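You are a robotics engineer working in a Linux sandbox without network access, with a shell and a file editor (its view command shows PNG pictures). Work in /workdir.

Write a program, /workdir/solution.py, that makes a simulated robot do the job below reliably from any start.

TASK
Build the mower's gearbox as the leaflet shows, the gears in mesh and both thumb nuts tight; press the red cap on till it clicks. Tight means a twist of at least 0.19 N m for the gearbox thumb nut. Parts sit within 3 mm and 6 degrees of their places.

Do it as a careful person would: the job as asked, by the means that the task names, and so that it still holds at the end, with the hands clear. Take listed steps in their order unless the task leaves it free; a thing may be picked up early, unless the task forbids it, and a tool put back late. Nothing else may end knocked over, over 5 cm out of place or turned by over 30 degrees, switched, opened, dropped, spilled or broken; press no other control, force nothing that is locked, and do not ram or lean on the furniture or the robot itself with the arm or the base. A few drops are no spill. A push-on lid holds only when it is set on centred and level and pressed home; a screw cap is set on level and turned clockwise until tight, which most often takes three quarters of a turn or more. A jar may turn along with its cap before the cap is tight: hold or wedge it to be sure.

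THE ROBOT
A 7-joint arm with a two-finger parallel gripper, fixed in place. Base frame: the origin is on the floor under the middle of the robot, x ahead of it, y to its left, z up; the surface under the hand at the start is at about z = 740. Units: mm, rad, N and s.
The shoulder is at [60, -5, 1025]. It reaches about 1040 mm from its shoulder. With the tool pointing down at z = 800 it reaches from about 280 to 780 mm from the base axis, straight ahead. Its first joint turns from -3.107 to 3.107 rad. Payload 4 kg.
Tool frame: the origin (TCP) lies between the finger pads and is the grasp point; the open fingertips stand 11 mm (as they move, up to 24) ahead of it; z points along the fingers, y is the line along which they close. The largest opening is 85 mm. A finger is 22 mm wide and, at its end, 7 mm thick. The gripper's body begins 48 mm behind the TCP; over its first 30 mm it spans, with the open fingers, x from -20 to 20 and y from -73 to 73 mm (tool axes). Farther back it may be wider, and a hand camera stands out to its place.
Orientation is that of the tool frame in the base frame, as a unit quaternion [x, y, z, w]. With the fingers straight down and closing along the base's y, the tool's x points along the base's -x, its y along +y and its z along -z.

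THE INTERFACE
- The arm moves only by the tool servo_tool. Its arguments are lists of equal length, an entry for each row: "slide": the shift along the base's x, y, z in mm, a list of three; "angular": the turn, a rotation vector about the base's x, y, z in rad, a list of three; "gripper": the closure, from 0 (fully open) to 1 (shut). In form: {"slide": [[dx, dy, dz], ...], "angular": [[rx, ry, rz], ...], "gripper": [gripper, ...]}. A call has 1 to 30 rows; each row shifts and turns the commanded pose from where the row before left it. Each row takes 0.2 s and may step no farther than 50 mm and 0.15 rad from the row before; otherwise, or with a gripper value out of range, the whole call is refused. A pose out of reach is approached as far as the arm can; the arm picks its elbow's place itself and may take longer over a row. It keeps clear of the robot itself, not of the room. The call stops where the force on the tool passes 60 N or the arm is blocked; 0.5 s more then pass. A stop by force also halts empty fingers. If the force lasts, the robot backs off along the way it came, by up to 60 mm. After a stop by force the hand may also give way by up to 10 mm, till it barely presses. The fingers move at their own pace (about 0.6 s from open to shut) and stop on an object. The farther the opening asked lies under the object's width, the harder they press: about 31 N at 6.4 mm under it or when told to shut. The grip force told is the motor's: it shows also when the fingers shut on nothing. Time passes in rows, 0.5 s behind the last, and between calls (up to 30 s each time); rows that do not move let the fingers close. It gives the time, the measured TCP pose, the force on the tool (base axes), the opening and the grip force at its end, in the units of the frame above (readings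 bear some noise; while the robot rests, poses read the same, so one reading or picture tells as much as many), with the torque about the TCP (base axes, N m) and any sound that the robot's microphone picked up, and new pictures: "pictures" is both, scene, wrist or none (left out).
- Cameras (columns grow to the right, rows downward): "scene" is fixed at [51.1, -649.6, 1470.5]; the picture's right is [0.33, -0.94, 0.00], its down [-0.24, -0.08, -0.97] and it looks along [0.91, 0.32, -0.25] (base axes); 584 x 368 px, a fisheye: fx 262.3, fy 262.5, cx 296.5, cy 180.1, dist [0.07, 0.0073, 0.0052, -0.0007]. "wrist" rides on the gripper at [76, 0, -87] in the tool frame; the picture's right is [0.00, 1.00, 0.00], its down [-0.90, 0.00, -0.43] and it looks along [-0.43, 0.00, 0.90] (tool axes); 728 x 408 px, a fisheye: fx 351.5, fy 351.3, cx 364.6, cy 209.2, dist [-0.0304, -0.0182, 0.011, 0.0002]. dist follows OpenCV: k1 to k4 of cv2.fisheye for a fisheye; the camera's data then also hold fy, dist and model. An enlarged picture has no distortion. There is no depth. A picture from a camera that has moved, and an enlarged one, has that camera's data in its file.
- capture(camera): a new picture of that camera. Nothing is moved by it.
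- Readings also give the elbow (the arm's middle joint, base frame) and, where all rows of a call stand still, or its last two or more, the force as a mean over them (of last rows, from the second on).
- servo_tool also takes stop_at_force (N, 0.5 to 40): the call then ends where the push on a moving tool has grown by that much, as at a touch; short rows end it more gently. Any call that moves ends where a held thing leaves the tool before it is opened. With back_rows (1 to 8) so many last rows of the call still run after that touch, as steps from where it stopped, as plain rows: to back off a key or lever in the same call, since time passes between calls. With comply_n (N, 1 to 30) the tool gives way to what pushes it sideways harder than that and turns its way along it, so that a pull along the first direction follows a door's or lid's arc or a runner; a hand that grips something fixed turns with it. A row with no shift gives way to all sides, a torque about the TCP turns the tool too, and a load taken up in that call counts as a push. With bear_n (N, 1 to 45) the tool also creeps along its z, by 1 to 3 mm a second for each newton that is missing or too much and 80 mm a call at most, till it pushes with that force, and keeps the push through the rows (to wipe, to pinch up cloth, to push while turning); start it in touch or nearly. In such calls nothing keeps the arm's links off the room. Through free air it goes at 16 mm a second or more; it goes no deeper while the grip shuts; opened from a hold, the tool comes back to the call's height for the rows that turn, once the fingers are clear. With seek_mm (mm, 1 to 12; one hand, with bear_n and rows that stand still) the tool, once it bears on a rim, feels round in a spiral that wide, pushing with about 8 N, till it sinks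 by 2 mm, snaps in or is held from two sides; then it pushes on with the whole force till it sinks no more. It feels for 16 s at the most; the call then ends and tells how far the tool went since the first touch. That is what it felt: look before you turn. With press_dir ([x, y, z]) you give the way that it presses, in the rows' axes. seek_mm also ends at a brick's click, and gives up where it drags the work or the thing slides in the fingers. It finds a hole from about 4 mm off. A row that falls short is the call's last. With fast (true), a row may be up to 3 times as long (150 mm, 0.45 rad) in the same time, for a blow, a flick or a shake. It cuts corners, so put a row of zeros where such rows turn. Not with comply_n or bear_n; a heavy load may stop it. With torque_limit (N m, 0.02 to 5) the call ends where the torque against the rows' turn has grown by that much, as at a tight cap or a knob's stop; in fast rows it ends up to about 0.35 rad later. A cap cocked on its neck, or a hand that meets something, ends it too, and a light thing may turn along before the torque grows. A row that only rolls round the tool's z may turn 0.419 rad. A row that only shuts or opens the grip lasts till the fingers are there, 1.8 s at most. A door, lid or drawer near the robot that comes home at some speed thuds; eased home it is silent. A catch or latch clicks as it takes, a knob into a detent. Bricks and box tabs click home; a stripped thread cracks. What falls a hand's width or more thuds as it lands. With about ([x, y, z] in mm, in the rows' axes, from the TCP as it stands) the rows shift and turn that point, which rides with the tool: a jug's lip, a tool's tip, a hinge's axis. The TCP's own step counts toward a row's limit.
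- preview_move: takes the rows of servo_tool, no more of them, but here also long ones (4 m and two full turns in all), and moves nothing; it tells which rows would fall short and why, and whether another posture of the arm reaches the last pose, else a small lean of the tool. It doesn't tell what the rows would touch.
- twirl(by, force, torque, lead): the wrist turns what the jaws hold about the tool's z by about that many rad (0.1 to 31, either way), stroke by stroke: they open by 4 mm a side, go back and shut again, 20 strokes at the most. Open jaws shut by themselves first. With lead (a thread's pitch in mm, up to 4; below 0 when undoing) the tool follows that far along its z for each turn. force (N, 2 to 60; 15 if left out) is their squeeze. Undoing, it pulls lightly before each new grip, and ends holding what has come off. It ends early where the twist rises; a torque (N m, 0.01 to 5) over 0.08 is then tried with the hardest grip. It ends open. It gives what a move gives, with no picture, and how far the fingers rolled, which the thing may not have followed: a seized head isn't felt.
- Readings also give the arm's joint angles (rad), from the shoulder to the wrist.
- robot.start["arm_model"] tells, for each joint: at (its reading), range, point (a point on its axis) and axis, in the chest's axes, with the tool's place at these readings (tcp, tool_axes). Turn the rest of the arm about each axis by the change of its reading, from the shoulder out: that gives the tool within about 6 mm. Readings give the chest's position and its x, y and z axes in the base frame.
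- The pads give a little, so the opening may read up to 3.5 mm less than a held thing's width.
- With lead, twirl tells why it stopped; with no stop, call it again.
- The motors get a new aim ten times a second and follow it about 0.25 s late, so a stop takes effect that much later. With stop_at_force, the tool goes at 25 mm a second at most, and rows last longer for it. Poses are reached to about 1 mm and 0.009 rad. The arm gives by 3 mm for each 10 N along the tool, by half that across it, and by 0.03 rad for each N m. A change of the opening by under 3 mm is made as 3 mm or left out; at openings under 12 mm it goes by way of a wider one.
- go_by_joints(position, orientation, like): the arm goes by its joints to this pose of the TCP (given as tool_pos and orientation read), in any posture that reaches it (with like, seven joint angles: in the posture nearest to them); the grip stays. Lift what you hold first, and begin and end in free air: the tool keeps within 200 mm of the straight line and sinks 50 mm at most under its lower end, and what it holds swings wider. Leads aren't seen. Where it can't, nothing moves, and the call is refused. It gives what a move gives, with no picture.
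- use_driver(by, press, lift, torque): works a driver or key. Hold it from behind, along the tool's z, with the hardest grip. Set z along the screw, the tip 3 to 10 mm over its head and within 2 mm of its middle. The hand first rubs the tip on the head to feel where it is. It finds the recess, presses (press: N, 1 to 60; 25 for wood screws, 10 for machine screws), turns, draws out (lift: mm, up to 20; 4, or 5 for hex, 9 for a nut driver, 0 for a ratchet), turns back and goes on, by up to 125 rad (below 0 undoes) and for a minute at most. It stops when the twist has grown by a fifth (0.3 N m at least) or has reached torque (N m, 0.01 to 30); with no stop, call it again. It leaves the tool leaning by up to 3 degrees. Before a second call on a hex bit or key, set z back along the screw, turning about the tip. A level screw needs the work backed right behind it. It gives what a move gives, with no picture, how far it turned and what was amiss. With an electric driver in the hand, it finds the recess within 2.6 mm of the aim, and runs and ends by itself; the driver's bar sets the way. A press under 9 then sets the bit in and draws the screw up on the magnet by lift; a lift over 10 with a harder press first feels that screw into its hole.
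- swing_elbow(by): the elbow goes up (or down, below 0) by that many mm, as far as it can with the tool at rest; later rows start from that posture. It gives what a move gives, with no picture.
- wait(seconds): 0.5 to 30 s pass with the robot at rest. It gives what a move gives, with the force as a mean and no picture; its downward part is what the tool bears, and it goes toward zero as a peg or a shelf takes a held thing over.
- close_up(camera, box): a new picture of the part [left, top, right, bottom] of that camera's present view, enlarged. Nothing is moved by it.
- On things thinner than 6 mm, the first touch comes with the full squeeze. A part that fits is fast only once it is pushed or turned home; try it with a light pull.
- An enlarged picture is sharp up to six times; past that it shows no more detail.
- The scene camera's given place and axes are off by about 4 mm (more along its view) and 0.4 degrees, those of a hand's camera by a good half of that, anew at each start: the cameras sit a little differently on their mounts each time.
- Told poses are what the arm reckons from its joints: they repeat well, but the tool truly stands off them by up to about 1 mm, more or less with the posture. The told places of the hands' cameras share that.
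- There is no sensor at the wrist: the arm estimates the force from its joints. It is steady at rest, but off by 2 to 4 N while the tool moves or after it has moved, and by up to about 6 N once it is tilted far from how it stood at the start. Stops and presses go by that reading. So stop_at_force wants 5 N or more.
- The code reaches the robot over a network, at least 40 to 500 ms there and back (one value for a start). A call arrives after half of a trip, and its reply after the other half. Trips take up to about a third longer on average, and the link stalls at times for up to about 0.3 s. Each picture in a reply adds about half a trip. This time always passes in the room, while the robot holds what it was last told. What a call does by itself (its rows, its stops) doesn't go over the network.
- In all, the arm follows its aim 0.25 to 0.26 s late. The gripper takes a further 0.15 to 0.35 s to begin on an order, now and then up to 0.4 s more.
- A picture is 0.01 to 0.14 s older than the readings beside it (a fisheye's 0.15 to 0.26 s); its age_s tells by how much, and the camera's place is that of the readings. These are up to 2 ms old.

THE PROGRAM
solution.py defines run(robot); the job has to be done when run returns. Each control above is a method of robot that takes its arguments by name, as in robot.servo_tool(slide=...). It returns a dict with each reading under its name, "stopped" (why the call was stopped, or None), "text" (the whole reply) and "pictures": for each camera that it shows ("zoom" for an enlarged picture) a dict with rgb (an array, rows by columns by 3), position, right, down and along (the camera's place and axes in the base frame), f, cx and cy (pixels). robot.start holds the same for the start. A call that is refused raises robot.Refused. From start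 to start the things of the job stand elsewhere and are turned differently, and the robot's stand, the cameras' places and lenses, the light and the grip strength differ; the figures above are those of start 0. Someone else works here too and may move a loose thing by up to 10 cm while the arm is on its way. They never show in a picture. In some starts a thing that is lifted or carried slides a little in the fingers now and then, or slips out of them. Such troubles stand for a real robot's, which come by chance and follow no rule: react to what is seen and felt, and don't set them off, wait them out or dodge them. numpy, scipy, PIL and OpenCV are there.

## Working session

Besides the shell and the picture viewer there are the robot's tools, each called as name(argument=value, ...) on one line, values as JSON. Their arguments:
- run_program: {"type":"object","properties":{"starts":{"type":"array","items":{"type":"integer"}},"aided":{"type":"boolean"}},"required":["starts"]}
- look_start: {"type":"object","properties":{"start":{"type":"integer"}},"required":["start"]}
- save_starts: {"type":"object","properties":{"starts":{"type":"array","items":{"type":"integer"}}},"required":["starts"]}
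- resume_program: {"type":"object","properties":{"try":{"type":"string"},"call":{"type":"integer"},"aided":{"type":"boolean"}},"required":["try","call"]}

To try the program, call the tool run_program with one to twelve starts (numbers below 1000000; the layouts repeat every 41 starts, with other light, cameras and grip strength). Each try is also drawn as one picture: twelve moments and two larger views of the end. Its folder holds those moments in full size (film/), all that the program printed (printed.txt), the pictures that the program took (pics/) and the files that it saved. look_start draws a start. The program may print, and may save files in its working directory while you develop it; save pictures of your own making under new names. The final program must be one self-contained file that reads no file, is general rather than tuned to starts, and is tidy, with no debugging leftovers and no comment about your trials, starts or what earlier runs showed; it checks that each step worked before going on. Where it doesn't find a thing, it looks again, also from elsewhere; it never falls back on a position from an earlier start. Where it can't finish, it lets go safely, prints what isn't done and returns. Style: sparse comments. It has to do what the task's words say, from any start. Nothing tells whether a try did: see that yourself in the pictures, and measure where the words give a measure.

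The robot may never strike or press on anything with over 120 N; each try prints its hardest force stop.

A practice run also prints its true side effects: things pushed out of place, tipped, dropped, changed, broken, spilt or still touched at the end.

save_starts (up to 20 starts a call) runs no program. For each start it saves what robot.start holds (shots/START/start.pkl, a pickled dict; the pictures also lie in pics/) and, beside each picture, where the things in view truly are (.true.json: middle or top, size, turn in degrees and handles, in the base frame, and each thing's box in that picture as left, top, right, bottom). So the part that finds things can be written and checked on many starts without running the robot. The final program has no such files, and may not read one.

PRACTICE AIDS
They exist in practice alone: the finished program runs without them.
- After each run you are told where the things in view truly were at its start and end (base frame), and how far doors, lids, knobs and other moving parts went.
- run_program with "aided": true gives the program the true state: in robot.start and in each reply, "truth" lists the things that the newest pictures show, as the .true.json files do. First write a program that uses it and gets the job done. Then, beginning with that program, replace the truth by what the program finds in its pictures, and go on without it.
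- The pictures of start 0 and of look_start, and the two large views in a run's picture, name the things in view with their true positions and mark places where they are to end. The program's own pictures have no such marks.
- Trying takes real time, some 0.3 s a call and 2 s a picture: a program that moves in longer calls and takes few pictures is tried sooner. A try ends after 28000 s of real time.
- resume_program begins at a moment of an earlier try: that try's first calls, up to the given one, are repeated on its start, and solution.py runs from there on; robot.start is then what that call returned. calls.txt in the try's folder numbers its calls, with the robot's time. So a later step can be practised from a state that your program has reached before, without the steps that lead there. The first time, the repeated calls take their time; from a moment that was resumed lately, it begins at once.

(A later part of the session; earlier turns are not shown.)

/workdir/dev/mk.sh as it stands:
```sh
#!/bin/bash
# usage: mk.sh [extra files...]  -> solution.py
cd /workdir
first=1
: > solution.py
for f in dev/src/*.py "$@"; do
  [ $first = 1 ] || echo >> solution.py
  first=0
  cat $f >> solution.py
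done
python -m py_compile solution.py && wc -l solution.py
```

```bash
cd /workdir && cat dev/src/80_build.py; cat dev/devlib.py dev/p1.py
```

```text
# ---------------------------------------------------------------- the build

class Seat:
    """Where a part belongs in the housing's axes, the height at which it first meets something, and how far
    the hand may lean while it fits the part."""

    def __init__(self, kind, u, v, z, mouth, lean=0.27):
        self.kind, self.place, self.z, self.mouth, self.lean = kind, vec(u, v, z), z, mouth, lean


SEATS = [Seat("bushing", AXLES[0], 0, 756, 770), Seat("bushing", AXLES[3], 0, 756, 770),
         Seat("dowel pin", *DOWELS[0], 815, 826, 0.75), Seat("dowel pin", *DOWELS[1], 815, 826, 0.75),
         Seat("plain shaft", AXLES[1], 0, 754, 770, 0.75), Seat("plain shaft", AXLES[2], 0, 754, 770, 0.75),
         Seat("output shaft", AXLES[3], 0, 756, 778, 0.5), Seat("input shaft", AXLES[0], 0, 756, 778, 0.75),
         Seat("short spacer", AXLES[1], 0, 770, 834), Seat("long spacer", AXLES[2], 0, 770, 834),
         Seat("double gear", AXLES[1], 0, 779, 834), Seat("double gear", AXLES[2], 0, 792, 834),
         Seat("bronze gear", AXLES[3], 0, 804.5, 836),
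         Seat("long spacer", AXLES[1], 0, 803, 834), Seat("short spacer", AXLES[2], 0, 816, 834),
         Seat("cover", 0, 0, 826, 864, 0.5),
         Seat("thumb nut", STUDS[0], 0, 831, STUD_Z, 0), Seat("thumb nut", STUDS[1], 0, 831, STUD_Z, 0),
         Seat("pulley", AXLES[0], 0, 836, 864), Seat("red cap", AXLES[0], 0, 855, 864)]
HEX_SHAFTS = {"bronze gear": ("output shaft", 822.5), "pulley": ("input shaft", 852.6)}
NUDGES = vec(0, 1, -1, 2, -2, 3) / 6
PITCH, TIGHT, TIGHT_ENOUGH = 1.25, 0.3, 0.24
TRIES = 7


class Builder:
    def __init__(self, world):
        self.world, self.arm, self.pilot = world, world.arm, world.pilot
        self.gripper = Gripper(world)
        self.porter = Porter(world, self.gripper)
        self.tried, self.tight = None, False

    def pose_of(self, seat):
        return self.world.housing.pose @ Pose(seat.place)

    def angle_of(self, thing, lines, count):
        """The turn of a fitted part's teeth or flats, in the housing's axes."""
        others, views = self.world.others(thing), []
        for side in (0, 1.2, -1.2):
            top = thing.pose(UP * lines[0][:, 2].max())
            views.append(self.pilot.view_from(top, 160, 32, self.arm.azimuth(top) + side + SIDES, 0.3))
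            pose = refine(views, thing.model, thing.pose, vec(1, 1, 0.5, 0.003, 0.003, 1e-4), 1.5, others)
            angle, contrast = phase(views, Thing(thing.kind, pose), lines, count, others)
            if contrast > 0.15:
                break
        return angle + thing.pose.yaw - self.world.housing.pose.yaw

    def gates(self, seat):
        """What the part must be turned to on its way down: (its flats or teeth, their count, their angle, the
        height at which they meet their mates)."""
        model, gates = MODELS[seat.kind], []
        if seat.kind in HEX_SHAFTS:
            kind, z = HEX_SHAFTS[seat.kind]
            shaft = next(thing for thing in self.world.fixed if thing.kind == kind)
            gates.append((model.hex_edges(), 6, self.angle_of(shaft, shaft.model.hex_edges(), 6), z))
        if "gear" in seat.kind:
            mate = [thing for thing in self.world.fixed if thing.model.teeth][-1]
            pinion = wrap(self.angle_of(mate, mate.model.tooth_edges(-1), 12), PI / 6)
            gates.append((model.tooth_edges(0), 28, PI / 28 - pinion * 12 / 28, seat.z + 11.3))
        return gates

    def present(self, seat, spin):
        """Brings the held part over its seat; gives the seat's pose as the camera sees it from there, and that view."""
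        gripper, housing, pose = self.gripper, self.world.housing, self.pose_of(seat)
        gripper.carry(raised(pose, max(seat.mouth + 15, RIM_Z + 6), spin))
        view = self.arm.look(gripper.carried(gripper.foot) - 25 * UP, 100)
        gripper.sight(view)
        others = self.world.others(housing) + [gripper.held]

        def place(x):
            return housing.pose.turned(UP * x[3], pose.p).moved(x[:3])

        x, support = fit([view], visible_edges(housing.model, others, 2), place, np.zeros(4), (1.5, 1.5, 0.5, 0.002),
                         (10, 6, 4, 2, 2))
        return pose.moved(x[:3] * (1, 1, 0) * (support > 0.25)), view

    def lower(self, pose, z, force=12):
        self.gripper.move(raised(pose, z), 2.0, stop_at_force=force)

    def descend(self, pose, z, past, feel, force=12):
        """Lowers the part towards z; if it is caught before a height and may feel for its way in, lets it.
        Gives its pose if it got past that height."""
        gripper = self.gripper
        self.lower(pose, z, force)
        if gripper.height > past and feel:
            self.arm.bear_down(8, seek_mm=3)
            gripper.check_held()
            shift = (gripper.carried(gripper.foot) - pose(gripper.foot)) * (1, 1, 0)
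            if np.linalg.norm(shift) > 4.5:
                return None
            pose = pose.moved(shift)
            if gripper.height > z + 8:
                self.lower(pose, z, force)
        if gripper.height > past:
            gripper.look_at_held()
        return pose if gripper.height <= past else None

    def engage(self, pose, period, z):
        """Takes the part past the height where its teeth or flats meet their mates, turning it a little when they catch."""
        gripper = self.gripper
        for nudge in NUDGES * period:
            aim = raised(pose, z + 2, nudge)
            if gripper.height < z + 1:
                gripper.move(raised(gripper.carried, z + 2), 2.0)
            gripper.move(aim, 2.0, stop_at_force=12)
            self.lower(aim, z - 7)
            if gripper.height < z - 3.5:
                return aim
        return None

    def insert(self, seat, spin, gates, feel):
        """One attempt to lower the held part onto its seat; tells whether it got there."""
        gripper = self.gripper
        self.arm.clicked = False
        base, view = self.present(seat, spin)
        aims = [angle - phase([view], gripper.held, lines, count)[0] for lines, count, angle, _ in gates]
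        if gates:
            spin += wrap(aims[0] - spin, 2 * PI / gates[0][1])
        pose = raised(base, seat.mouth + 4, spin)
        gripper.move(pose, 5.0, stop_at_force=10)
        if seat.kind == "thumb nut":
            return bool(self.descend(pose, seat.z, seat.mouth + 1, False, 6))
        if seat.kind == "red cap":
            pose = self.descend(pose, seat.z - 8, seat.z + 4, feel, 6)
            if pose:
                self.arm.bear_down(22)
            return bool(pose)
        if gates:
            pose = self.descend(pose, gates[0][3] + 2, seat.mouth - 4, feel)
        for aim, (_, count, _, z) in zip(aims, gates):
            pose = pose and self.engage(raised(pose, z, wrap(aim - pose.yaw + base.yaw, 2 * PI / count)), 2 * PI / count, z)
        if seat.kind == "cover":
            pose = self.descend(pose, 846, seat.mouth - 6, feel)
        return bool(pose and self.descend(pose, seat.z - 8, seat.z + 1.5, feel) and gripper.height > seat.z - 5)

    def place(self, seat):
        gripper = self.gripper
        gates = self.gates(seat)
        spin = self.porter.fetch(seat.kind, self.pose_of(seat), seat.lean)
        self.tried, self.tight = seat, False
        for attempt in range(3):
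            if self.insert(seat, spin, gates, feel=attempt > 0):
                if seat.kind == "thumb nut":
                    gripper.held = None
                    self.screw()
                else:
                    gripper.release()
                gripper.back_off()
                return
            gripper.move(gripper.carried.moved(UP * (seat.mouth + 10 - gripper.height)), 3.0)
        raise Failed(f"the {seat.kind} did not go into its place")

    def find_at(self, seat, from_here=False):
        """The part, if it stands at or over its seat."""
        model, pose = MODELS[seat.kind], self.pose_of(seat)
        centre, radius = pose(model.centre), np.clip(0.5 * model.size + 15, 35, 170)
        shifts = grid(span(1, 0.5), span(1, 0.5), span(2, 1))
        freedom = vec(0.7, 0.7, 1.5, 0.005, 0.005, 0.002)
        views = []
        for side in [None] * from_here + [0.0, 1.3, -1.3]:
            if side is None:
                views.append(self.arm.look(centre, radius))
            else:
                views.append(self.pilot.view_from(centre, max(3 * radius, 170), radius, self.arm.azimuth(centre) + side + SIDES, 0.45))
            found = [search(views, model, [raised(pose, z)], shifts, 1.0, self.world.fixed, freedom)
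                     for z in np.arange(seat.z, seat.mouth + 3, 4)]
            trust, best = max(found, key=lambda f: f[0] * (1.0 if f[1].p[2] < seat.z + 2.5 else 0.85))
            if trust > (LIKELY + SURE) / 2 and (len(views) > 1 or from_here and best.p[2] < seat.z + 2.5):
                break
        return Thing(seat.kind, best, trust) if trust > 0.9 * LIKELY else None

    def screw(self):
        """Turns the nut between the fingers until it has held the torque twice in a row."""
        lowest, firm = self.arm.pose.p[2] - 13, 0
        for _ in range(9):
            stopped = self.arm.call("twirl", by=12, force=20, torque=TIGHT, lead=PITCH) or ""
            slipping = re.search(r"at about ([\d.]+) N m", stopped)
            firm = firm + 1 if "torque asked" in stopped or slipping and float(slipping[1]) >= TIGHT_ENOUGH else 0
            if firm == 2 or "nothing" in stopped or self.arm.pose.p[2] < lowest:
                break
        self.tight = firm == 2

    def hand_over(self, part, hold):
        """The hand's pose for a hold on a part that stands on its seat's axis."""
        _, pose, _ = Site(self.world, part, spins(part.pose)).best(hold)
        if pose is None:
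            raise Failed(f"the hand has no room at the {part.kind}")
        return pose @ hold.pose.moved(self.gripper.middle).inv

    def tighten(self, seat, nut):
        """Goes on turning the nut until it sits on the cover and holds the torque."""
        arm, hold = self.arm, holds("thumb nut")[0]
        for attempt in range(4):
            if self.tight and nut.pose.p[2] < seat.z + 3.5:
                return
            if attempt > 1 and nut.pose.p[2] > seat.mouth - 4:
                self.world.loose.append(nut)
                raise Failed("the thumb nut did not take its thread")
            nut.pose = raised(self.pose_of(seat), nut.pose.p[2])
            tool = self.hand_over(nut, hold)
            self.pilot.travel(tool.moved(UP * 40), hold.width + 13)
            arm.go(tool, 4.0, stop_at_force=8)
            if not arm.is_at(tool, 3):
                raise Failed("the fingers did not get down to the thumb nut")
            self.screw()
            self.gripper.back_off()
            nut = self.find_at(seat)
            if not nut:
                self.world.lost_at.append(self.pose_of(seat).p)
                raise Lost("the thumb nut fell off its stud")
        raise Failed("the thumb nut did not get tight")

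    def press_cap(self, seat, cap):
        """Presses on the cap with the shut fingertips."""
        tool = self.hand_over(cap, holds("red cap")[0])
        tool = Pose(self.pose_of(seat).p * (1, 1, 0) + UP * (cap.pose.p[2] + cap.model.height + fingertip(0)), facing(tool.yaw))
        self.pilot.travel(tool.moved(UP * 30), 0)
        self.arm.go(tool.moved(UP * -8), 2.0, stop_at_force=6)
        for force in (20, 32, 44):
            if not self.arm.clicked:
                self.arm.bear_down(force)
        self.gripper.back_off()

    def settle(self, seat, from_here=False):
        """Checks that the part is in its place and finishes fitting it."""
        part = self.find_at(seat, from_here)
        if part and seat.kind == "red cap" and not self.arm.clicked:
            self.press_cap(seat, part)
            part = self.find_at(seat)
        if not part:
            return False
        if seat.kind == "thumb nut":
            self.tighten(seat, part)
        elif part.pose.p[2] > seat.z + 2.5:
            self.world.loose.append(part)
            return False
        part.pose = self.pose_of(seat)
        self.world.fixed.append(part)
        return True

    def recover(self):
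        self.gripper.back_off()
        if self.gripper.held:
            self.porter.put_back()

    def install(self, seat):
        for attempt in range(TRIES):
            try:
                if attempt:
                    self.recover()
                    if self.tried is seat and self.settle(seat):
                        return
                self.place(seat)
                if self.settle(seat, from_here=True):
                    return
                self.world.lost_at.append(self.pose_of(seat).p)
            except Failed as trouble:
                print(f"Trouble: {trouble}.")
        raise Failed(f"the {seat.kind} could not be fitted")

    def withdraw(self):
        """Leaves the hand empty, open and clear of the work."""
        try:
            self.recover()
        except Failed:
            if self.gripper.held:
                self.arm.shift(UP * (BENCH_Z - self.gripper.height), 2.0, stop_at_force=6)
                self.gripper.release()
        self.gripper.back_off()
        self.arm.set_opening(FULL_OPENING)
        self.gripper.back_off()


def run(robot):
    world = World(Arm(robot))
    builder = Builder(world)
    to_do = list(SEATS)
    try:
        world.take_stock()
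        while to_do:
            builder.install(to_do[0])
            to_do.pop(0)
        print("The gearbox is built.")
    except (Failed, robot.Refused) as trouble:
        print(f"Stopped: {trouble}. Not fitted: {', '.join(seat.kind for seat in to_do)}.")
    finally:
        builder.withdraw()
import pickle,time,base64,zlib
LOG=open('log.txt','w')
def note(*a): print(*a,file=LOG,flush=True)
NAMES={'thumb nut':'thumb nut','bronze bushing':'bushing','belt pulley':'pulley','gearbox thumb nut':'thumb nut','gearbox cover':'cover','red shaft cap':'red cap','drilled block':'rack'}
W=[None]; NC=[0]
def hp(p): return W[0].housing.pose.inv(p) if W[0] and W[0].housing else np.array(p)
class Rec:
    """wraps robot, keeps truth, logs"""
    def __init__(s,robot): s.r=robot; s.truth=None; s.start=robot.start; s.Refused=robot.Refused
    def __getattr__(s,k):
        f=getattr(s.r,k)
        def g(**a):
            r=f(**a); NC[0]+=1
            if isinstance(r,dict) and r.get('truth') is not None and k=='close_up': s.truth=r['truth']
            if k!='close_up':
                o={x:y for x,y in a.items() if x not in('slide','angular','gripper')}
                d='%d rows %s %s g%.2f'%(len(a['slide']),np.sum(a['slide'],0).round(1),np.degrees(np.sum(a['angular'],0)).round(1),a['gripper'][-1]) if 'slide' in a else k
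                extra=[l for l in r['text'].split('\n') if not l.startswith(('time','tool_pos','orientation','wrist_','grip_w','finger_f','joint ang','elbow','chest','truth'))]
                note('  #%d t%.0f'%(NC[0],r['time']),d,o or '','->',hp(r['tool_pos']).round(1),'F',r['wrist_force'],'T',r['wrist_torque'],'w',r['grip_width'],r['finger_force'],' | '.join(extra)[:400])
            return r
        return g
_n=[0]
_look=Arm.look
def look(self,target,radius):
    v=_look(self,target,radius); name='v%03d'%_n[0]; _n[0]+=1; v.name=name
    cv2.imwrite(name+'.png',v.rgb[:,:,::-1])
    w=W[0]; g=getattr(w,'gripper',None)
    pickle.dump(dict(told=(v.told.p,v.told.R),f=v.f,middle=v.middle,tool=(v.tool.p,v.tool.R),opening=v.opening,truth=self.robot.truth,error=self.camera.error,cast=self.camera.cast,bench=self.camera.bench,t=self.reading['time'],
      state=state(w) if w else None, held=(g.held.kind,g.grip.p,g.grip.R) if g and g.held else None),open(name+'.pkl','wb'))
    note('  #%d look'%NC[0],name,hp(target).round(0))
    return v
Arm.look=look
np.set_printoptions(precision=2,suppress=True,linewidth=170)
def state(w):
    f=lambda L:[(t.kind,t.pose.p.tolist(),t.pose.R.tolist(),float(t.trust),bool(t.inspected)) for t in L]
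    c=w.arm.camera
    return dict(fixed=f(w.fixed),loose=f(w.loose),error=c.error.tolist(),cast=c.cast.tolist(),bench=float(c.bench),shoulder=w.arm.shoulder.tolist(),closure=w.arm.closure,lens_at=w.arm.lens_at.tolist(),middles=list(map(float,w.gripper.middles)) if hasattr(w,'gripper') else [],n=_n[0],nc=NC[0],
       lens={k:(v if k!='rgb' else v.shape) for k,v in w.arm.lens.items() if k in('rgb','f','cx','cy','dist')})
def restore(robot,s):
    arm=Arm.__new__(Arm); arm.robot=robot; arm.reading=robot.r.wait(seconds=0.5); arm.shoulder=np.array(s['shoulder']); arm.lens=dict(s['lens']); arm.lens['rgb']=np.zeros(arm.lens['rgb'])
    arm.camera=Camera(); arm.camera.mount(np.array(s['error'])); arm.camera.cast=np.array(s['cast'],np.float32); arm.camera.bench=s['bench']; arm.closure=s['closure']; arm.at_rest=True; arm.clicked=False; arm.lens_at=np.array(s.get('lens_at',(76,0,-88)))
    w=World(arm)
    def f(L):
        out=[]
        for k,p,R,t,i in L: out.append(Thing(k,Pose(p,np.array(R)),t)); out[-1].inspected=i
        return out
    w.fixed=f(s['fixed']); w.loose=f(s['loose']); w.housing=w.fixed[0]; _n[0]=s['n']; NC[0]=s['nc']+1; W[0]=w
    return w
def save_state(w,name): pickle.dump(state(w),open('state_%s.pkl'%name,'wb')); note('STATE',name,'call',NC[0])
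def truth_of(th):
    T=W[0].arm.robot.truth or []
    c=[(np.linalg.norm(th.centre-t['centre']),t) for t in T if NAMES.get(t['name'],t['name'])==th.kind]
    if not c: return 'no truth'
    t=min(c,key=lambda x:x[0])[1]
    return 'true %s tilt %s z %s yaw %.0f'%(hp(t['centre']).round(1),t['tilt'],t['foot_top_z'],t['yaw']-np.degrees(W[0].housing.pose.yaw))
def show(x):
    if isinstance(x,Thing): return '<%s %s tilt %.0f trust %.2f>'%(x.kind,hp(x.centre).round(1),np.degrees(x.tilt),x.trust)
    if isinstance(x,Pose): return '<P %s>'%hp(x.p).round(1)
    if isinstance(x,View): return getattr(x,'name','view')
    if isinstance(x,(list,tuple)): return '['+' '.join(show(y) for y in x[:6])+']'
    if isinstance(x,Seat): return x.kind
    if isinstance(x,Plan): return '<plan %.2f lean %.0f x %.0f holdcost %.2f open %.0f>'%(x.cost,np.degrees(x.hold.lean)*np.sign(-x.hold.pose.axis[0]),x.hold.pose(x.hold.middle)[0],x.hold.cost,x.opening)
    if isinstance(x,(float,np.floating)): return '%.2f'%x
    if isinstance(x,np.ndarray): return str(x.round(3)) if x.size<8 else 'arr'
    if isinstance(x,np.bool_): return str(x)
    return str(x)[:40] if isinstance(x,(str,int,bool,type(None))) else type(x).__name__
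def trace(cls,*names):
    for n in names:
        def mk(f,n):
            def g(self,*a,**k):
                note('>',n,*[show(x) for x in a]); t=time.time()
                try: r=f(self,*a,**k)
                except Exception as e: note('!',n,repr(e)); raise
                th=[x for x in a if isinstance(x,Thing)]
                note('<',n,show(r),*([show(th[0]),truth_of(th[0])] if th else []),'%.0fs'%(time.time()-t)); return r
            return g
        setattr(cls,n,mk(getattr(cls,n),n))
trace(World,'inspect','examine','hunt','gather','overview','circuit')
trace(Gripper,'take','locate','release')
trace(Porter,'fetch','put_aside','make_room','clear','put_back','uncover','dislodge','shift_cover')
trace(Builder,'present','insert','engage','screw','find_at','settle','angle_of')
_sight=Gripper.sight
def sight(self,view):
    g0=self.grip; _sight(self,view); v=score([view],self.held.model,self.held.pose,self.world.fixed)[0]
    note('  sight',(self.grip(self.zone)-g0(self.zone)).round(1),np.degrees(rotvec_of(self.grip.R@g0.R.T)).round(1),'score %.2f'%v,show(self.held),truth_of(self.held))
Gripper.sight=sight
_lower=Builder.lower
def lower(self,pose,z,*a,**k):
    _lower(self,pose,z,*a,**k); g=self.gripper; note('  @ lower to %.1f: height %.1f off'%(z,g.height),(g.carried(g.foot)-pose(g.foot))[:2].round(1),'rot',np.degrees(rotvec_of(g.carried.R@pose.R.T)).round(1))
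Builder.lower=lower
_phase=phase
def phase(views,thing,lines,count,others=()):
    a,c=_phase(views,thing,lines,count,others); note('  phase',thing.kind,count,'%.1f contrast %.2f'%(np.degrees(a+thing.pose.yaw-W[0].housing.pose.yaw)%(360/count),c),truth_of(thing)); return a,c
_install=Builder.install
def install(self,seat):
    k=SEATS.index(seat); note('=====',k,seat.kind,'t',self.arm.reading['time']); _install(self,seat); save_state(self.world,'%02d'%(k+1))
Builder.install=install
_print=print
def print(*a,**k):
    _print(*a,**k)
    if 'file' not in k: note('PRINT',*a)
_binit=Builder.__init__
def binit(self,world): _binit(self,world); W[0]=world; world.gripper=self.gripper
Builder.__init__=binit
def resume(robot):
    robot=Rec(robot); w=restore(robot,STATE); b=Builder(w); b.gripper.middles=list(STATE.get('middles',[])); return w,b
_run=run
_take_stock=World.take_stock
def take_stock(w):
    _take_stock(w); save_state(w,'00')
    note('stock: missing',{k:n-len(w.of_kind(k)) for k,n in STOCK.items() if n!=len(w.of_kind(k))})
World.take_stock=take_stock
def run(robot):
    t=time.time(); _run(Rec(robot)); _print('calls',NC[0],'views',_n[0],'real %.0f'%(time.time()-t),'MB',__import__('resource').getrusage(0).ru_maxrss//1024)
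```

```bash
cd /workdir && cp -r dev/src dev/src_v4 && dev/mk.sh dev/devlib.py dev/p1.py && cat dev/sm.sh dev/ev.sh dev/lg.sh && df -h /workdir | tail -1 && du -sh runs
```

```text
2478 solution.py
#!/bin/bash
# sm.sh run : only the unusual events
for d in /workdir/runs/$1*; do r=$(basename $d); echo "#### $r"; /workdir/dev/lg.sh $r | grep -v -E "^ (phase|@)|^< (take|locate|find_at|settle True|insert True|inspect|angle_of|engage <|fetch|screw|put_aside True|overview|examine None <thumb)|^> (fetch|examine|put_aside|screw|hunt|overview)|twirl|heard: snap|^! |^PRINT The gear|missing \{\}" | awk '/^ sight/{s=$0; gsub(/[][]/," ",s); split(s,a," "); if (a[2]^2+a[4]^2<4 && a[6]^2<9 && a[9]>0.25) next} {print}' | cut -c1-${2:-175} | awk '/=====/{h=$0;next}{if(h)print h; h=""; print}' | head -${3:-30}; done
#!/bin/bash
/workdir/dev/lg.sh $1 all | grep -E "^(< dislodge|< shift_cover|> take|! take|< put_aside|PRINT|< examine|< make_room T|< settle|< hunt|=====)|bear_n|limit at" | cut -c1-${2:-170} | head -${3:-30}
#!/bin/bash
# lg.sh run [all] : tidied log; without 'all' only the notes and the stopped calls
f=$(ls -d /workdir/runs/$1*|head -1)/log.txt
s() { sed 's/ | joints allow[^|]*//; s/joints allow[^|]*//; s/; the commanded pose now lies on the row.s line, as far along as the tool got//; s/the force on the tool changed by as much as was asked/FORCE/; s/mean force: \[[^]]*\]//; s/ T \[[^]]*\]//; s/  */ /g' $f; }
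if [ "$2" = all ]; then s; else s | grep -v -E '^> (take|locate|present|release|insert|settle|find_at|gather|inspect|angle_of|engage)|^< (gather|release|present)|^STATE' | awk '!/^ #/ || /twirl|bear_n|sound|click|thud|blocked|passed|left the/'; fi
/dev/vda        252G   11G   72G  13% /
8.6G	runs
```

run_program(starts=[22,6,7,8,11,12], aided=true)

```text
start 22: the program ran to its end; ended at 2256 s after 873 calls; force stops 0; side effects: none; picture: runs/034_start22/film.png
truly, at the start (base frame, mm): bronze bushing middle [321.0, 507.0, 751.0], turned -10.0 degrees; plain shaft middle [575.0, 120.0, 788.0], turned -34.0 degrees; dowel pin middle [412.0, 306.0, 762.0], turned 106.0 degrees; bronze bushing middle [120.0, 633.0, 751.0], turned 18.0 degrees; plain shaft middle [610.0, 95.0, 788.0], turned -34.0 degrees; dowel pin middle [772.0, 74.0, 754.0], turned -124.0 degrees; short spacer middle [219.0, 425.0, 744.0], turned -67.0 degrees; double gear middle [158.0, 535.0, 752.0], turned -32.0 degrees; long spacer middle [431.0, 670.0, 751.0], turned 105.0 degrees; long spacer middle [32.0, 510.0, 751.0], turned -36.0 degrees; double gear middle [76.0, 442.0, 752.0], turned -38.0 degrees; short spacer middle [350.0, 627.0, 744.0], turned 169.0 degrees; input shaft middle [610.0, -108.0, 794.0], turned -39.0 degrees; output shaft middle [739.0, 173.0, 780.0], turned -49.0 degrees; bronze gear middle [511.0, -3.0, 749.0], turned -132.0 degrees; gearbox cover middle [315.0, 225.0, 752.0], turned -58.0 degrees
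truly, at the end (base frame, mm): plain shaft middle [460.0, 346.0, 794.0], turned -79.0 degrees; dowel pin middle [599.0, 294.0, 829.0], turned 79.0 degrees; plain shaft middle [502.0, 304.0, 794.0], turned -79.0 degrees; output shaft middle [545.0, 261.0, 796.0], turned -108.0 degrees; gearbox cover middle [489.0, 318.0, 838.0], turned -45.0 degrees; belt pulley middle [418.0, 389.0, 845.0], turned 96.0 degrees; gearbox thumb nut middle [384.0, 422.0, 847.0], turned 97.0 degrees; gearbox thumb nut middle [592.0, 214.0, 847.0], turned -65.0 degrees; red shaft cap middle [418.0, 389.0, 862.0], turned -151.0 degrees; gearbox leaflet middle [631.0, 462.0, 873.0], turned -48.0 degrees
The gearbox is built.
calls 873 views 173 real 1272 MB 330

start 6: the program ran to its end; ended at 2524 s after 953 calls; force stops 0; side effects: none; picture: runs/034_start6/film.png
truly, at the start (base frame, mm): bronze bushing middle [331.0, 138.0, 751.0], turned 170.0 degrees; plain shaft middle [508.0, -293.0, 788.0], turned -92.0 degrees; dowel pin middle [459.0, -98.0, 762.0], turned -31.0 degrees; bronze bushing middle [383.0, 181.0, 751.0], turned 16.0 degrees; plain shaft middle [507.0, -336.0, 788.0], turned -92.0 degrees; dowel pin middle [398.0, -294.0, 754.0], turned -128.0 degrees; double gear middle [484.0, 200.0, 752.0], turned 91.0 degrees; long spacer middle [273.0, 143.0, 751.0], turned -2.0 degrees; long spacer middle [628.0, 324.0, 751.0], turned 150.0 degrees; double gear middle [345.0, 341.0, 752.0], turned 21.0 degrees; short spacer middle [319.0, 240.0, 744.0], turned 29.0 degrees; input shaft middle [390.0, -424.0, 794.0], turned -104.0 degrees; output shaft middle [568.0, -334.0, 780.0], turned 158.0 degrees; bronze gear middle [321.0, -323.0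, 749.0], turned -90.0 degrees; gearbox cover middle [363.0, -96.0, 752.0], turned -89.0 degrees; belt pulley middle [642.0, -377.0, 749.0], turned -103.0 degrees
truly, at the end (base frame, mm): plain shaft middle [520.0, -30.0, 794.0], turned 155.0 degrees; dowel pin middle [581.0, -165.0, 829.0], turned 66.0 degrees; plain shaft middle [520.0, -90.0, 794.0], turned 179.0 degrees; dowel pin middle [459.0, -10.0, 829.0], turned 143.0 degrees; output shaft middle [520.0, -150.0, 796.0], turned 82.0 degrees; gearbox cover middle [519.0, -70.0, 838.0], turned -90.0 degrees; belt pulley middle [520.0, 30.0, 845.0], turned 165.0 degrees; gearbox thumb nut middle [520.0, -217.0, 847.0], turned -103.0 degrees; gearbox thumb nut middle [520.0, 77.0, 847.0], turned 60.0 degrees; red shaft cap middle [520.0, 30.0, 862.0], turned 146.0 degrees; gearbox leaflet middle [807.0, -29.0, 873.0], turned -85.0 degrees
Trouble: the short spacer did not go into its place.
The gearbox is built.
calls 953 views 184 real 1434 MB 350

start 7: the program ran to its end; ended at 1848 s after 780 calls; force stops 0; side effects: none; picture: runs/034_start7/film.png
truly, at the start (base frame, mm): bronze bushing middle [579.0, 591.0, 751.0], turned -38.0 degrees; plain shaft middle [691.0, 99.0, 788.0], turned -43.0 degrees; dowel pin middle [652.0, -41.0, 754.0], turned -11.0 degrees; bronze bushing middle [250.0, 397.0, 751.0], turned -140.0 degrees; dowel pin middle [312.0, 117.0, 754.0], turned -147.0 degrees; short spacer middle [340.0, 483.0, 744.0], turned 99.0 degrees; double gear middle [148.0, 592.0, 752.0], turned -148.0 degrees; long spacer middle [37.0, 404.0, 751.0], turned -69.0 degrees; long spacer middle [542.0, 471.0, 751.0], turned 143.0 degrees; double gear middle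 [103.0, 451.0, 752.0], turned -45.0 degrees; short spacer middle [176.0, 344.0, 744.0], turned 95.0 degrees; input shaft middle [663.0, 197.0, 802.0], turned -177.0 degrees; output shaft middle [643.0, 333.0, 780.0], turned -57.0 degrees; bronze gear middle [551.0, -12.0, 749.0], turned -168.0 degrees; gearbox cover middle [363.0, 211.0, 752.0], turned -41.0 degrees; belt pulley middle [810.0, 140.0, 749.0], turned -42.0 degrees
truly, at the end (base frame, mm): plain shaft middle [495.0, 311.0, 794.0], turned -89.0 degrees; plain shaft middle [538.0, 269.0, 794.0], turned -88.0 degrees; dowel pin middle [634.0, 259.0, 829.0], turned 138.0 degrees; output shaft middle [580.0, 226.0, 796.0], turned -86.0 degrees; gearbox cover middle [524.0, 283.0, 838.0], turned -45.0 degrees; belt pulley middle [453.0, 354.0, 845.0], turned -88.0 degrees; gearbox thumb nut middle [419.0, 387.0, 847.0], turned -78.0 degrees; gearbox thumb nut middle [627.0, 179.0, 847.0], turned -64.0 degrees; red shaft cap middle [453.0, 354.0, 862.0], turned 76.0 degrees
Trouble: the bushing slipped out of the fingers.
Trouble: the bushing is no longer where it was.
The gearbox is built.
calls 780 views 158 real 1079 MB 286

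start 8: the program ran to its end; ended at 1726 s after 716 calls; force stops 0; side effects: none; picture: runs/034_start8/film.png
truly, at the start (base frame, mm): bronze bushing middle [610.0, 73.0, 751.0], turned 43.0 degrees; plain shaft middle [512.0, -352.0, 788.0], turned -87.0 degrees; bronze bushing middle [666.0, 381.0, 751.0], turned 71.0 degrees; plain shaft middle [514.0, -395.0, 788.0], turned -87.0 degrees; dowel pin middle [345.0, -384.0, 754.0], turned 0.0 degrees; short spacer middle [687.0, 229.0, 744.0], turned -165.0 degrees; double gear middle [411.0, 265.0, 752.0], turned -86.0 degrees; long spacer middle [283.0, 141.0, 751.0], turned -167.0 degrees; long spacer middle [316.0, 435.0, 751.0], turned -96.0 degrees; double gear middle [287.0, 291.0, 752.0], turned 75.0 degrees; short spacer middle [634.0, 162.0, 744.0], turned 138.0 degrees; input shaft middle [596.0, -403.0, 794.0], turned -144.0 degrees; output shaft middle [382.0, -459.0, 780.0], turned -47.0 degrees; bronze gear middle [335.0, -287.0, 749.0], turned 98.0 degrees; gearbox cover middle [341.0, -53.0, 752.0], turned 87.0 degrees; belt pulley middle [507.0, -274.0, 749.0], turned -85.0 degrees
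truly, at the end (base frame, mm): plain shaft middle [520.0, -30.0, 794.0], turned 139.0 degrees; plain shaft middle [520.0, -91.0, 794.0], turned -177.0 degrees; dowel pin middle [581.0, -165.0, 829.0], turned -90.0 degrees; output shaft middle [520.0, -150.0, 796.0], turned -122.0 degrees; gearbox cover middle [521.0, -71.0, 838.0], turned -90.0 degrees; belt pulley middle [520.0, 30.0, 845.0], turned -116.0 degrees; gearbox thumb nut middle [520.0, 77.0, 847.0], turned 68.0 degrees; gearbox thumb nut middle [520.0, -217.0, 847.0], turned -112.0 degrees; red shaft cap middle [520.0, 29.0, 862.0], turned -113.0 degrees; gearbox leaflet middle [799.0, -65.0, 873.0], turned -83.0 degrees
The gearbox is built.
calls 716 views 140 real 988 MB 283

start 11: the program ran to its end; ended at 1865 s after 769 calls; force stops 0; side effects: none; picture: runs/034_start11/film.png
truly, at the start (base frame, mm): bronze bushing middle [144.0, 591.0, 751.0], turned -169.0 degrees; plain shaft middle [575.0, 227.0, 788.0], turned -41.0 degrees; dowel pin middle [583.0, -53.0, 754.0], turned -55.0 degrees; bronze bushing middle [451.0, 622.0, 751.0], turned -158.0 degrees; plain shaft middle [608.0, 199.0, 788.0], turned -41.0 degrees; dowel pin middle [712.0, 191.0, 754.0], turned -129.0 degrees; short spacer middle [141.0, 493.0, 744.0], turned -113.0 degrees; double gear middle [271.0, 753.0, 752.0], turned -162.0 degrees; long spacer middle [154.0, 441.0, 751.0], turned -144.0 degrees; long spacer middle [190.0, 522.0, 751.0], turned -11.0 degrees; double gear middle [35.0, 575.0, 752.0], turned 132.0 degrees; short spacer middle [306.0, 588.0, 744.0], turned -103.0 degrees; input shaft middle [727.0, 3.0, 794.0], turned -24.0 degrees; output shaft middle [636.0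, 264.0, 780.0], turned -113.0 degrees; bronze gear middle [486.0, 128.0, 749.0], turned 40.0 degrees; gearbox cover middle [322.0, 313.0, 752.0], turned 138.0 degrees
truly, at the end (base frame, mm): plain shaft middle [424.0, 453.0, 794.0], turned -86.0 degrees; dowel pin middle [563.0, 401.0, 829.0], turned -101.0 degrees; plain shaft middle [467.0, 410.0, 794.0], turned -85.0 degrees; output shaft middle [509.0, 368.0, 796.0], turned -144.0 degrees; gearbox cover middle [453.0, 425.0, 838.0], turned -45.0 degrees; belt pulley middle [382.0, 496.0, 845.0], turned -9.0 degrees; gearbox thumb nut middle [348.0, 528.0, 847.0], turned -75.0 degrees; gearbox thumb nut middle [556.0, 321.0, 847.0], turned -146.0 degrees; red shaft cap middle [382.0, 496.0, 862.0], turned -110.0 degrees
The gearbox is built.
calls 769 views 155 real 1049 MB 329

start 12: the program ran to its end; ended at 1918 s after 745 calls; force stops 0; side effects: none; picture: runs/034_start12/film.png
truly, at the start (base frame, mm): bronze bushing middle [528.0, -327.0, 751.0], turned -80.0 degrees; plain shaft middle [173.0, -506.0, 788.0], turned -113.0 degrees; dowel pin middle [203.0, -148.0, 754.0], turned -83.0 degrees; bronze bushing middle [349.0, -514.0, 751.0], turned 117.0 degrees; plain shaft middle [156.0, -545.0, 788.0], turned -113.0 degrees; dowel pin middle [276.0, -356.0, 762.0], turned 62.0 degrees; short spacer middle [630.0, -42.0, 744.0], turned -27.0 degrees; double gear middle [717.0, -176.0, 752.0], turned 36.0 degrees; long spacer middle [439.0, -416.0, 751.0], turned -137.0 degrees; long spacer middle [581.0, -55.0, 751.0], turned -100.0 degrees; double gear middle [493.0, -7.0, 752.0], turned 44.0 degrees; short spacer middle [536.0, -178.0, 744.0], turned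 53.0 degrees; input shaft middle [307.0, -690.0, 794.0], turned -23.0 degrees; output shaft middle [68.0, -434.0, 780.0], turned -26.0 degrees; bronze gear middle [-81.0, -712.0, 749.0], turned 166.0 degrees; gearbox cover middle [233.0, -262.0, 752.0], turned -135.0 degrees
truly, at the end (base frame, mm): plain shaft middle [382.0, -354.0, 794.0], turned 98.0 degrees; dowel pin middle [329.0, -492.0, 829.0], turned -173.0 degrees; plain shaft middle [339.0, -396.0, 794.0], turned 112.0 degrees; output shaft middle [297.0, -439.0, 796.0], turned -146.0 degrees; gearbox cover middle [353.0, -382.0, 838.0], turned -135.0 degrees; belt pulley middle [424.0, -311.0, 845.0], turned -79.0 degrees; gearbox thumb nut middle [250.0, -486.0, 847.0], turned 22.0 degrees; gearbox thumb nut middle [457.0, -278.0, 847.0], turned -168.0 degrees; red shaft cap middle [424.0, -311.0, 862.0], turned 45.0 degrees; gearbox leaflet middle [612.0, -521.0, 873.0], turned -134.0 degrees
The gearbox is built.
calls 745 views 147 real 1077 MB 299
```

```bash
cd /workdir && dev/sm.sh 034_start6 170 45; dev/sm.sh 034_start22 170 30
```

```text
#### 034_start6
< hunt [<dowel pin [128. -62. 762.] tilt 0 trust 0.56> <dowel pin [224. 72. 762.] tilt 0 trust 0.39> <dowel pin [ -2. -8. 784.] tilt 0 trust 0.36>] 12s
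< examine None <dowel pin [128.1 -60.8 762. ] tilt 0 trust 0.69> true [128.4 -61. 762. ] tilt 0 z [748.0, 776.0] yaw 59 21s
===== 2 dowel pin t 399.2
< put_aside False <dowel pin [127.9 -60.9 762. ] tilt 0 trust 0.58> true [128.4 -61. 762. ] tilt 0 z [748.0, 776.0] yaw 59 19s
> make_room [459.07 -97.47 762. ] <dowel pin [127.9 -60.9 762. ] tilt 0 trust 0.58>
< make_room False <dowel pin [127.9 -60.9 762. ] tilt 0 trust 0.58> true [128.4 -61. 762. ] tilt 0 z [748.0, 776.0] yaw 59 0s
> shift_cover [459.07 -97.47 762. ]
< shift_cover True 23s
===== 3 dowel pin t 534.2
< hunt [<dowel pin [126. -62. 762.] tilt 0 trust 0.31> <dowel pin [ 62. -6. 784.] tilt 0 trust 0.26> <dowel pin [ 56. -60. 762.] tilt 0 trust 0.25>] 2s
< examine None <dowel pin [128.5 -60.8 762. ] tilt 0 trust 0.71> true [128.4 -61. 762. ] tilt 0 z [748.0, 776.0] yaw 59 11s
< put_aside False <dowel pin [127.6 -60.9 762. ] tilt 0 trust 0.53> true [128.4 -61. 762. ] tilt 0 z [748.0, 776.0] yaw 59 22s
> make_room [459.08 -97.21 762. ] <dowel pin [127.6 -60.9 762. ] tilt 0 trust 0.53>
< make_room False <dowel pin [127.6 -60.9 762. ] tilt 0 trust 0.53> true [128.4 -61. 762. ] tilt 0 z [748.0, 776.0] yaw 59 0s
> shift_cover [459.08 -97.21 762. ]
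< shift_cover False 0s
> dislodge <dowel pin [127.6 -60.9 762. ] tilt 0 trust 0.53>
 #257 t635 8 rows [0. 0. 0.] [0. 0. 0.] g0.29 {'bear_n': 6, 'press_dir': [0, 0, -1]} -> [127.5 -30.3 814. ] F [-4.3, 2.0, 5.3] w 61.2 3.1 
< examine None <dowel pin [128.3 -60.7 762. ] tilt 0 trust 0.67> true [128.4 -61. 762. ] tilt 0 z [748.0, 776.0] yaw 59 11s
< dislodge True <dowel pin [128.3 -60.7 762. ] tilt 0 trust 0.67> true [128.4 -61. 762. ] tilt 0 z [748.0, 776.0] yaw 59 28s
< put_aside False <dowel pin [128.2 -60.9 762. ] tilt 0 trust 0.55> true [128.4 -61. 762. ] tilt 0 z [748.0, 776.0] yaw 59 19s
> make_room [459.12 -97.82 762. ] <dowel pin [128.2 -60.9 762. ] tilt 0 trust 0.55>
< make_room False <dowel pin [128.2 -60.9 762. ] tilt 0 trust 0.55> true [128.4 -61. 762. ] tilt 0 z [748.0, 776.0] yaw 59 0s
> shift_cover [459.12 -97.82 762. ]
< shift_cover False 0s
> dislodge <dowel pin [128.2 -60.9 762. ] tilt 0 trust 0.55>
 #280 t711 8 rows [0. 0. 0.] [0. 0. 0.] g0.29 {'bear_n': 6, 'press_dir': [0, 0, -1]} -> [128.4 -28.7 794.8] F [0.9, 0.1, 5.7] w 60.5 0.7 
< examine None <dowel pin [126.5 -79.2 748.9] tilt 63 trust 0.62> true [127.4 -80. 749. ] tilt 118 z [738.0, 761.0] yaw -30 13s
< dislodge True <dowel pin [126.5 -79.2 748.9] tilt 63 trust 0.62> true [127.4 -80. 749. ] tilt 118 z [738.0, 761.0] yaw -30 28s
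< examine None <dowel pin [ 519.8 -220. 743.7] tilt 90 trust 0.64> true [ 520.4 -220.1 744. ] tilt 90 z [738.0, 749.0] yaw 190 8s
===== 8 short spacer t 1083.6
 sight [-0.1 -0.3 -0.2] [-0. -0.1 0. ] score 0.25 <short spacer [ 60.8 0.2 776.3] tilt 0 trust 0.73> true [ 59.4 0. 775. ] tilt 0 z [770.0, 779.0] yaw 74
< insert False 14s
 #484 t1166 8 rows [0. 0. 0.] [0. 0. 0.] g1.00 {'bear_n': 8, 'press_dir': [0, 0, -1], 'seek_mm': 3} -> [ 70.1 -0.8 798.4] F [2.3, 1.6, 0.7] w 21.2 34.9 | the tool went si
< insert False 18s
 #495 t1198 8 rows [0. 0. 0.] [0. 0. 0.] g1.00 {'bear_n': 8, 'press_dir': [0, 0, -1], 'seek_mm': 3} -> [ 72.1 0.4 797.8] F [0.7, 1.7, -0.3] w 21.2 34.6 | the tool went si
 sight [-0.2 0.5 -0.5] [-0. 0.1 0. ] score 0.20 <short spacer [ 62.4 -0. 777. ] tilt 1 trust 0.73> true [ 61.4 1. 775. ] tilt 0 z [770.0, 779.0] yaw 74
< insert False 20s
PRINT Trouble: the short spacer did not go into its place.
> put_back
< put_back None 9s
< settle False 10s
#### 034_start22
< examine None <dowel pin [-75. 43.2 750.6] tilt 53 trust 0.07> true [ 55.2 -62.9 762. ] tilt 0 z [748.0, 776.0] yaw 151 13s
< hunt [<dowel pin [ 54.7 -62.2 762. ] tilt 0 trust 0.45> <dowel pin [ 42. -60.8 840. ] tilt 0 trust 0.39> <dowel pin [259.8 -72.2 762. ] tilt 0 trust 0.34>] 11s
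< examine None <dowel pin [ 54.7 -62.5 762. ] tilt 0 trust 0.62> true [ 55.2 -62.9 762. ] tilt 0 z [748.0, 776.0] yaw 151 13s
===== 2 dowel pin t 409.9
< put_aside False <dowel pin [ 55. -62.5 762. ] tilt 0 trust 0.55> true [ 55.2 -62.9 762. ] tilt 0 z [748.0, 776.0] yaw 151 21s
> make_room [412.09 306.47 762. ] <dowel pin [ 55. -62.5 762. ] tilt 0 trust 0.55>
< make_room False <dowel pin [ 55. -62.5 762. ] tilt 0 trust 0.55> true [ 55.2 -62.9 762. ] tilt 0 z [748.0, 776.0] yaw 151 0s
> shift_cover [412.09 306.47 762. ]
< shift_cover False 0s
> dislodge <dowel pin [ 55. -62.5 762. ] tilt 0 trust 0.55>
 #188 t465 8 rows [0. 0. 0.] [0. 0. 0.] g0.29 {'bear_n': 6, 'press_dir': [0, 0, -1]} -> [ 76.4 -33.2 793.1] F [0.8, 0.5, 6.2] w 60.5 1.8 
< examine None <dowel pin [ 62.1 -61.8 752. ] tilt 90 trust 0.28> true [ 38.9 -117.4 744. ] tilt 90 z [738.0, 749.0] yaw 74 14s
< dislodge True <dowel pin [ 62.1 -61.8 752. ] tilt 90 trust 0.28> true [ 38.9 -117.4 744. ] tilt 90 z [738.0, 749.0] yaw 74 32s
===== 3 dowel pin t 557.6
< examine None <dowel pin [ 38.8 -116. 743.9] tilt 90 trust 0.43> true [ 38.9 -117.4 744. ] tilt 90 z [738.0, 749.0] yaw 74 10s
< put_aside False <dowel pin [ 38.1 -115.6 744.1] tilt 90 trust 0.41> true [ 38.9 -117.4 744. ] tilt 90 z [738.0, 749.0] yaw 74 4s
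> make_room [362.66 280.8 744.08] <dowel pin [ 38.1 -115.6 744.1] tilt 90 trust 0.41>
< make_room False <dowel pin [ 38.1 -115.6 744.1] tilt 90 trust 0.41> true [ 38.9 -117.4 744. ] tilt 90 z [738.0, 749.0] yaw 74 0s
> shift_cover [362.66 280.8 744.08]
< shift_cover True 19s
```

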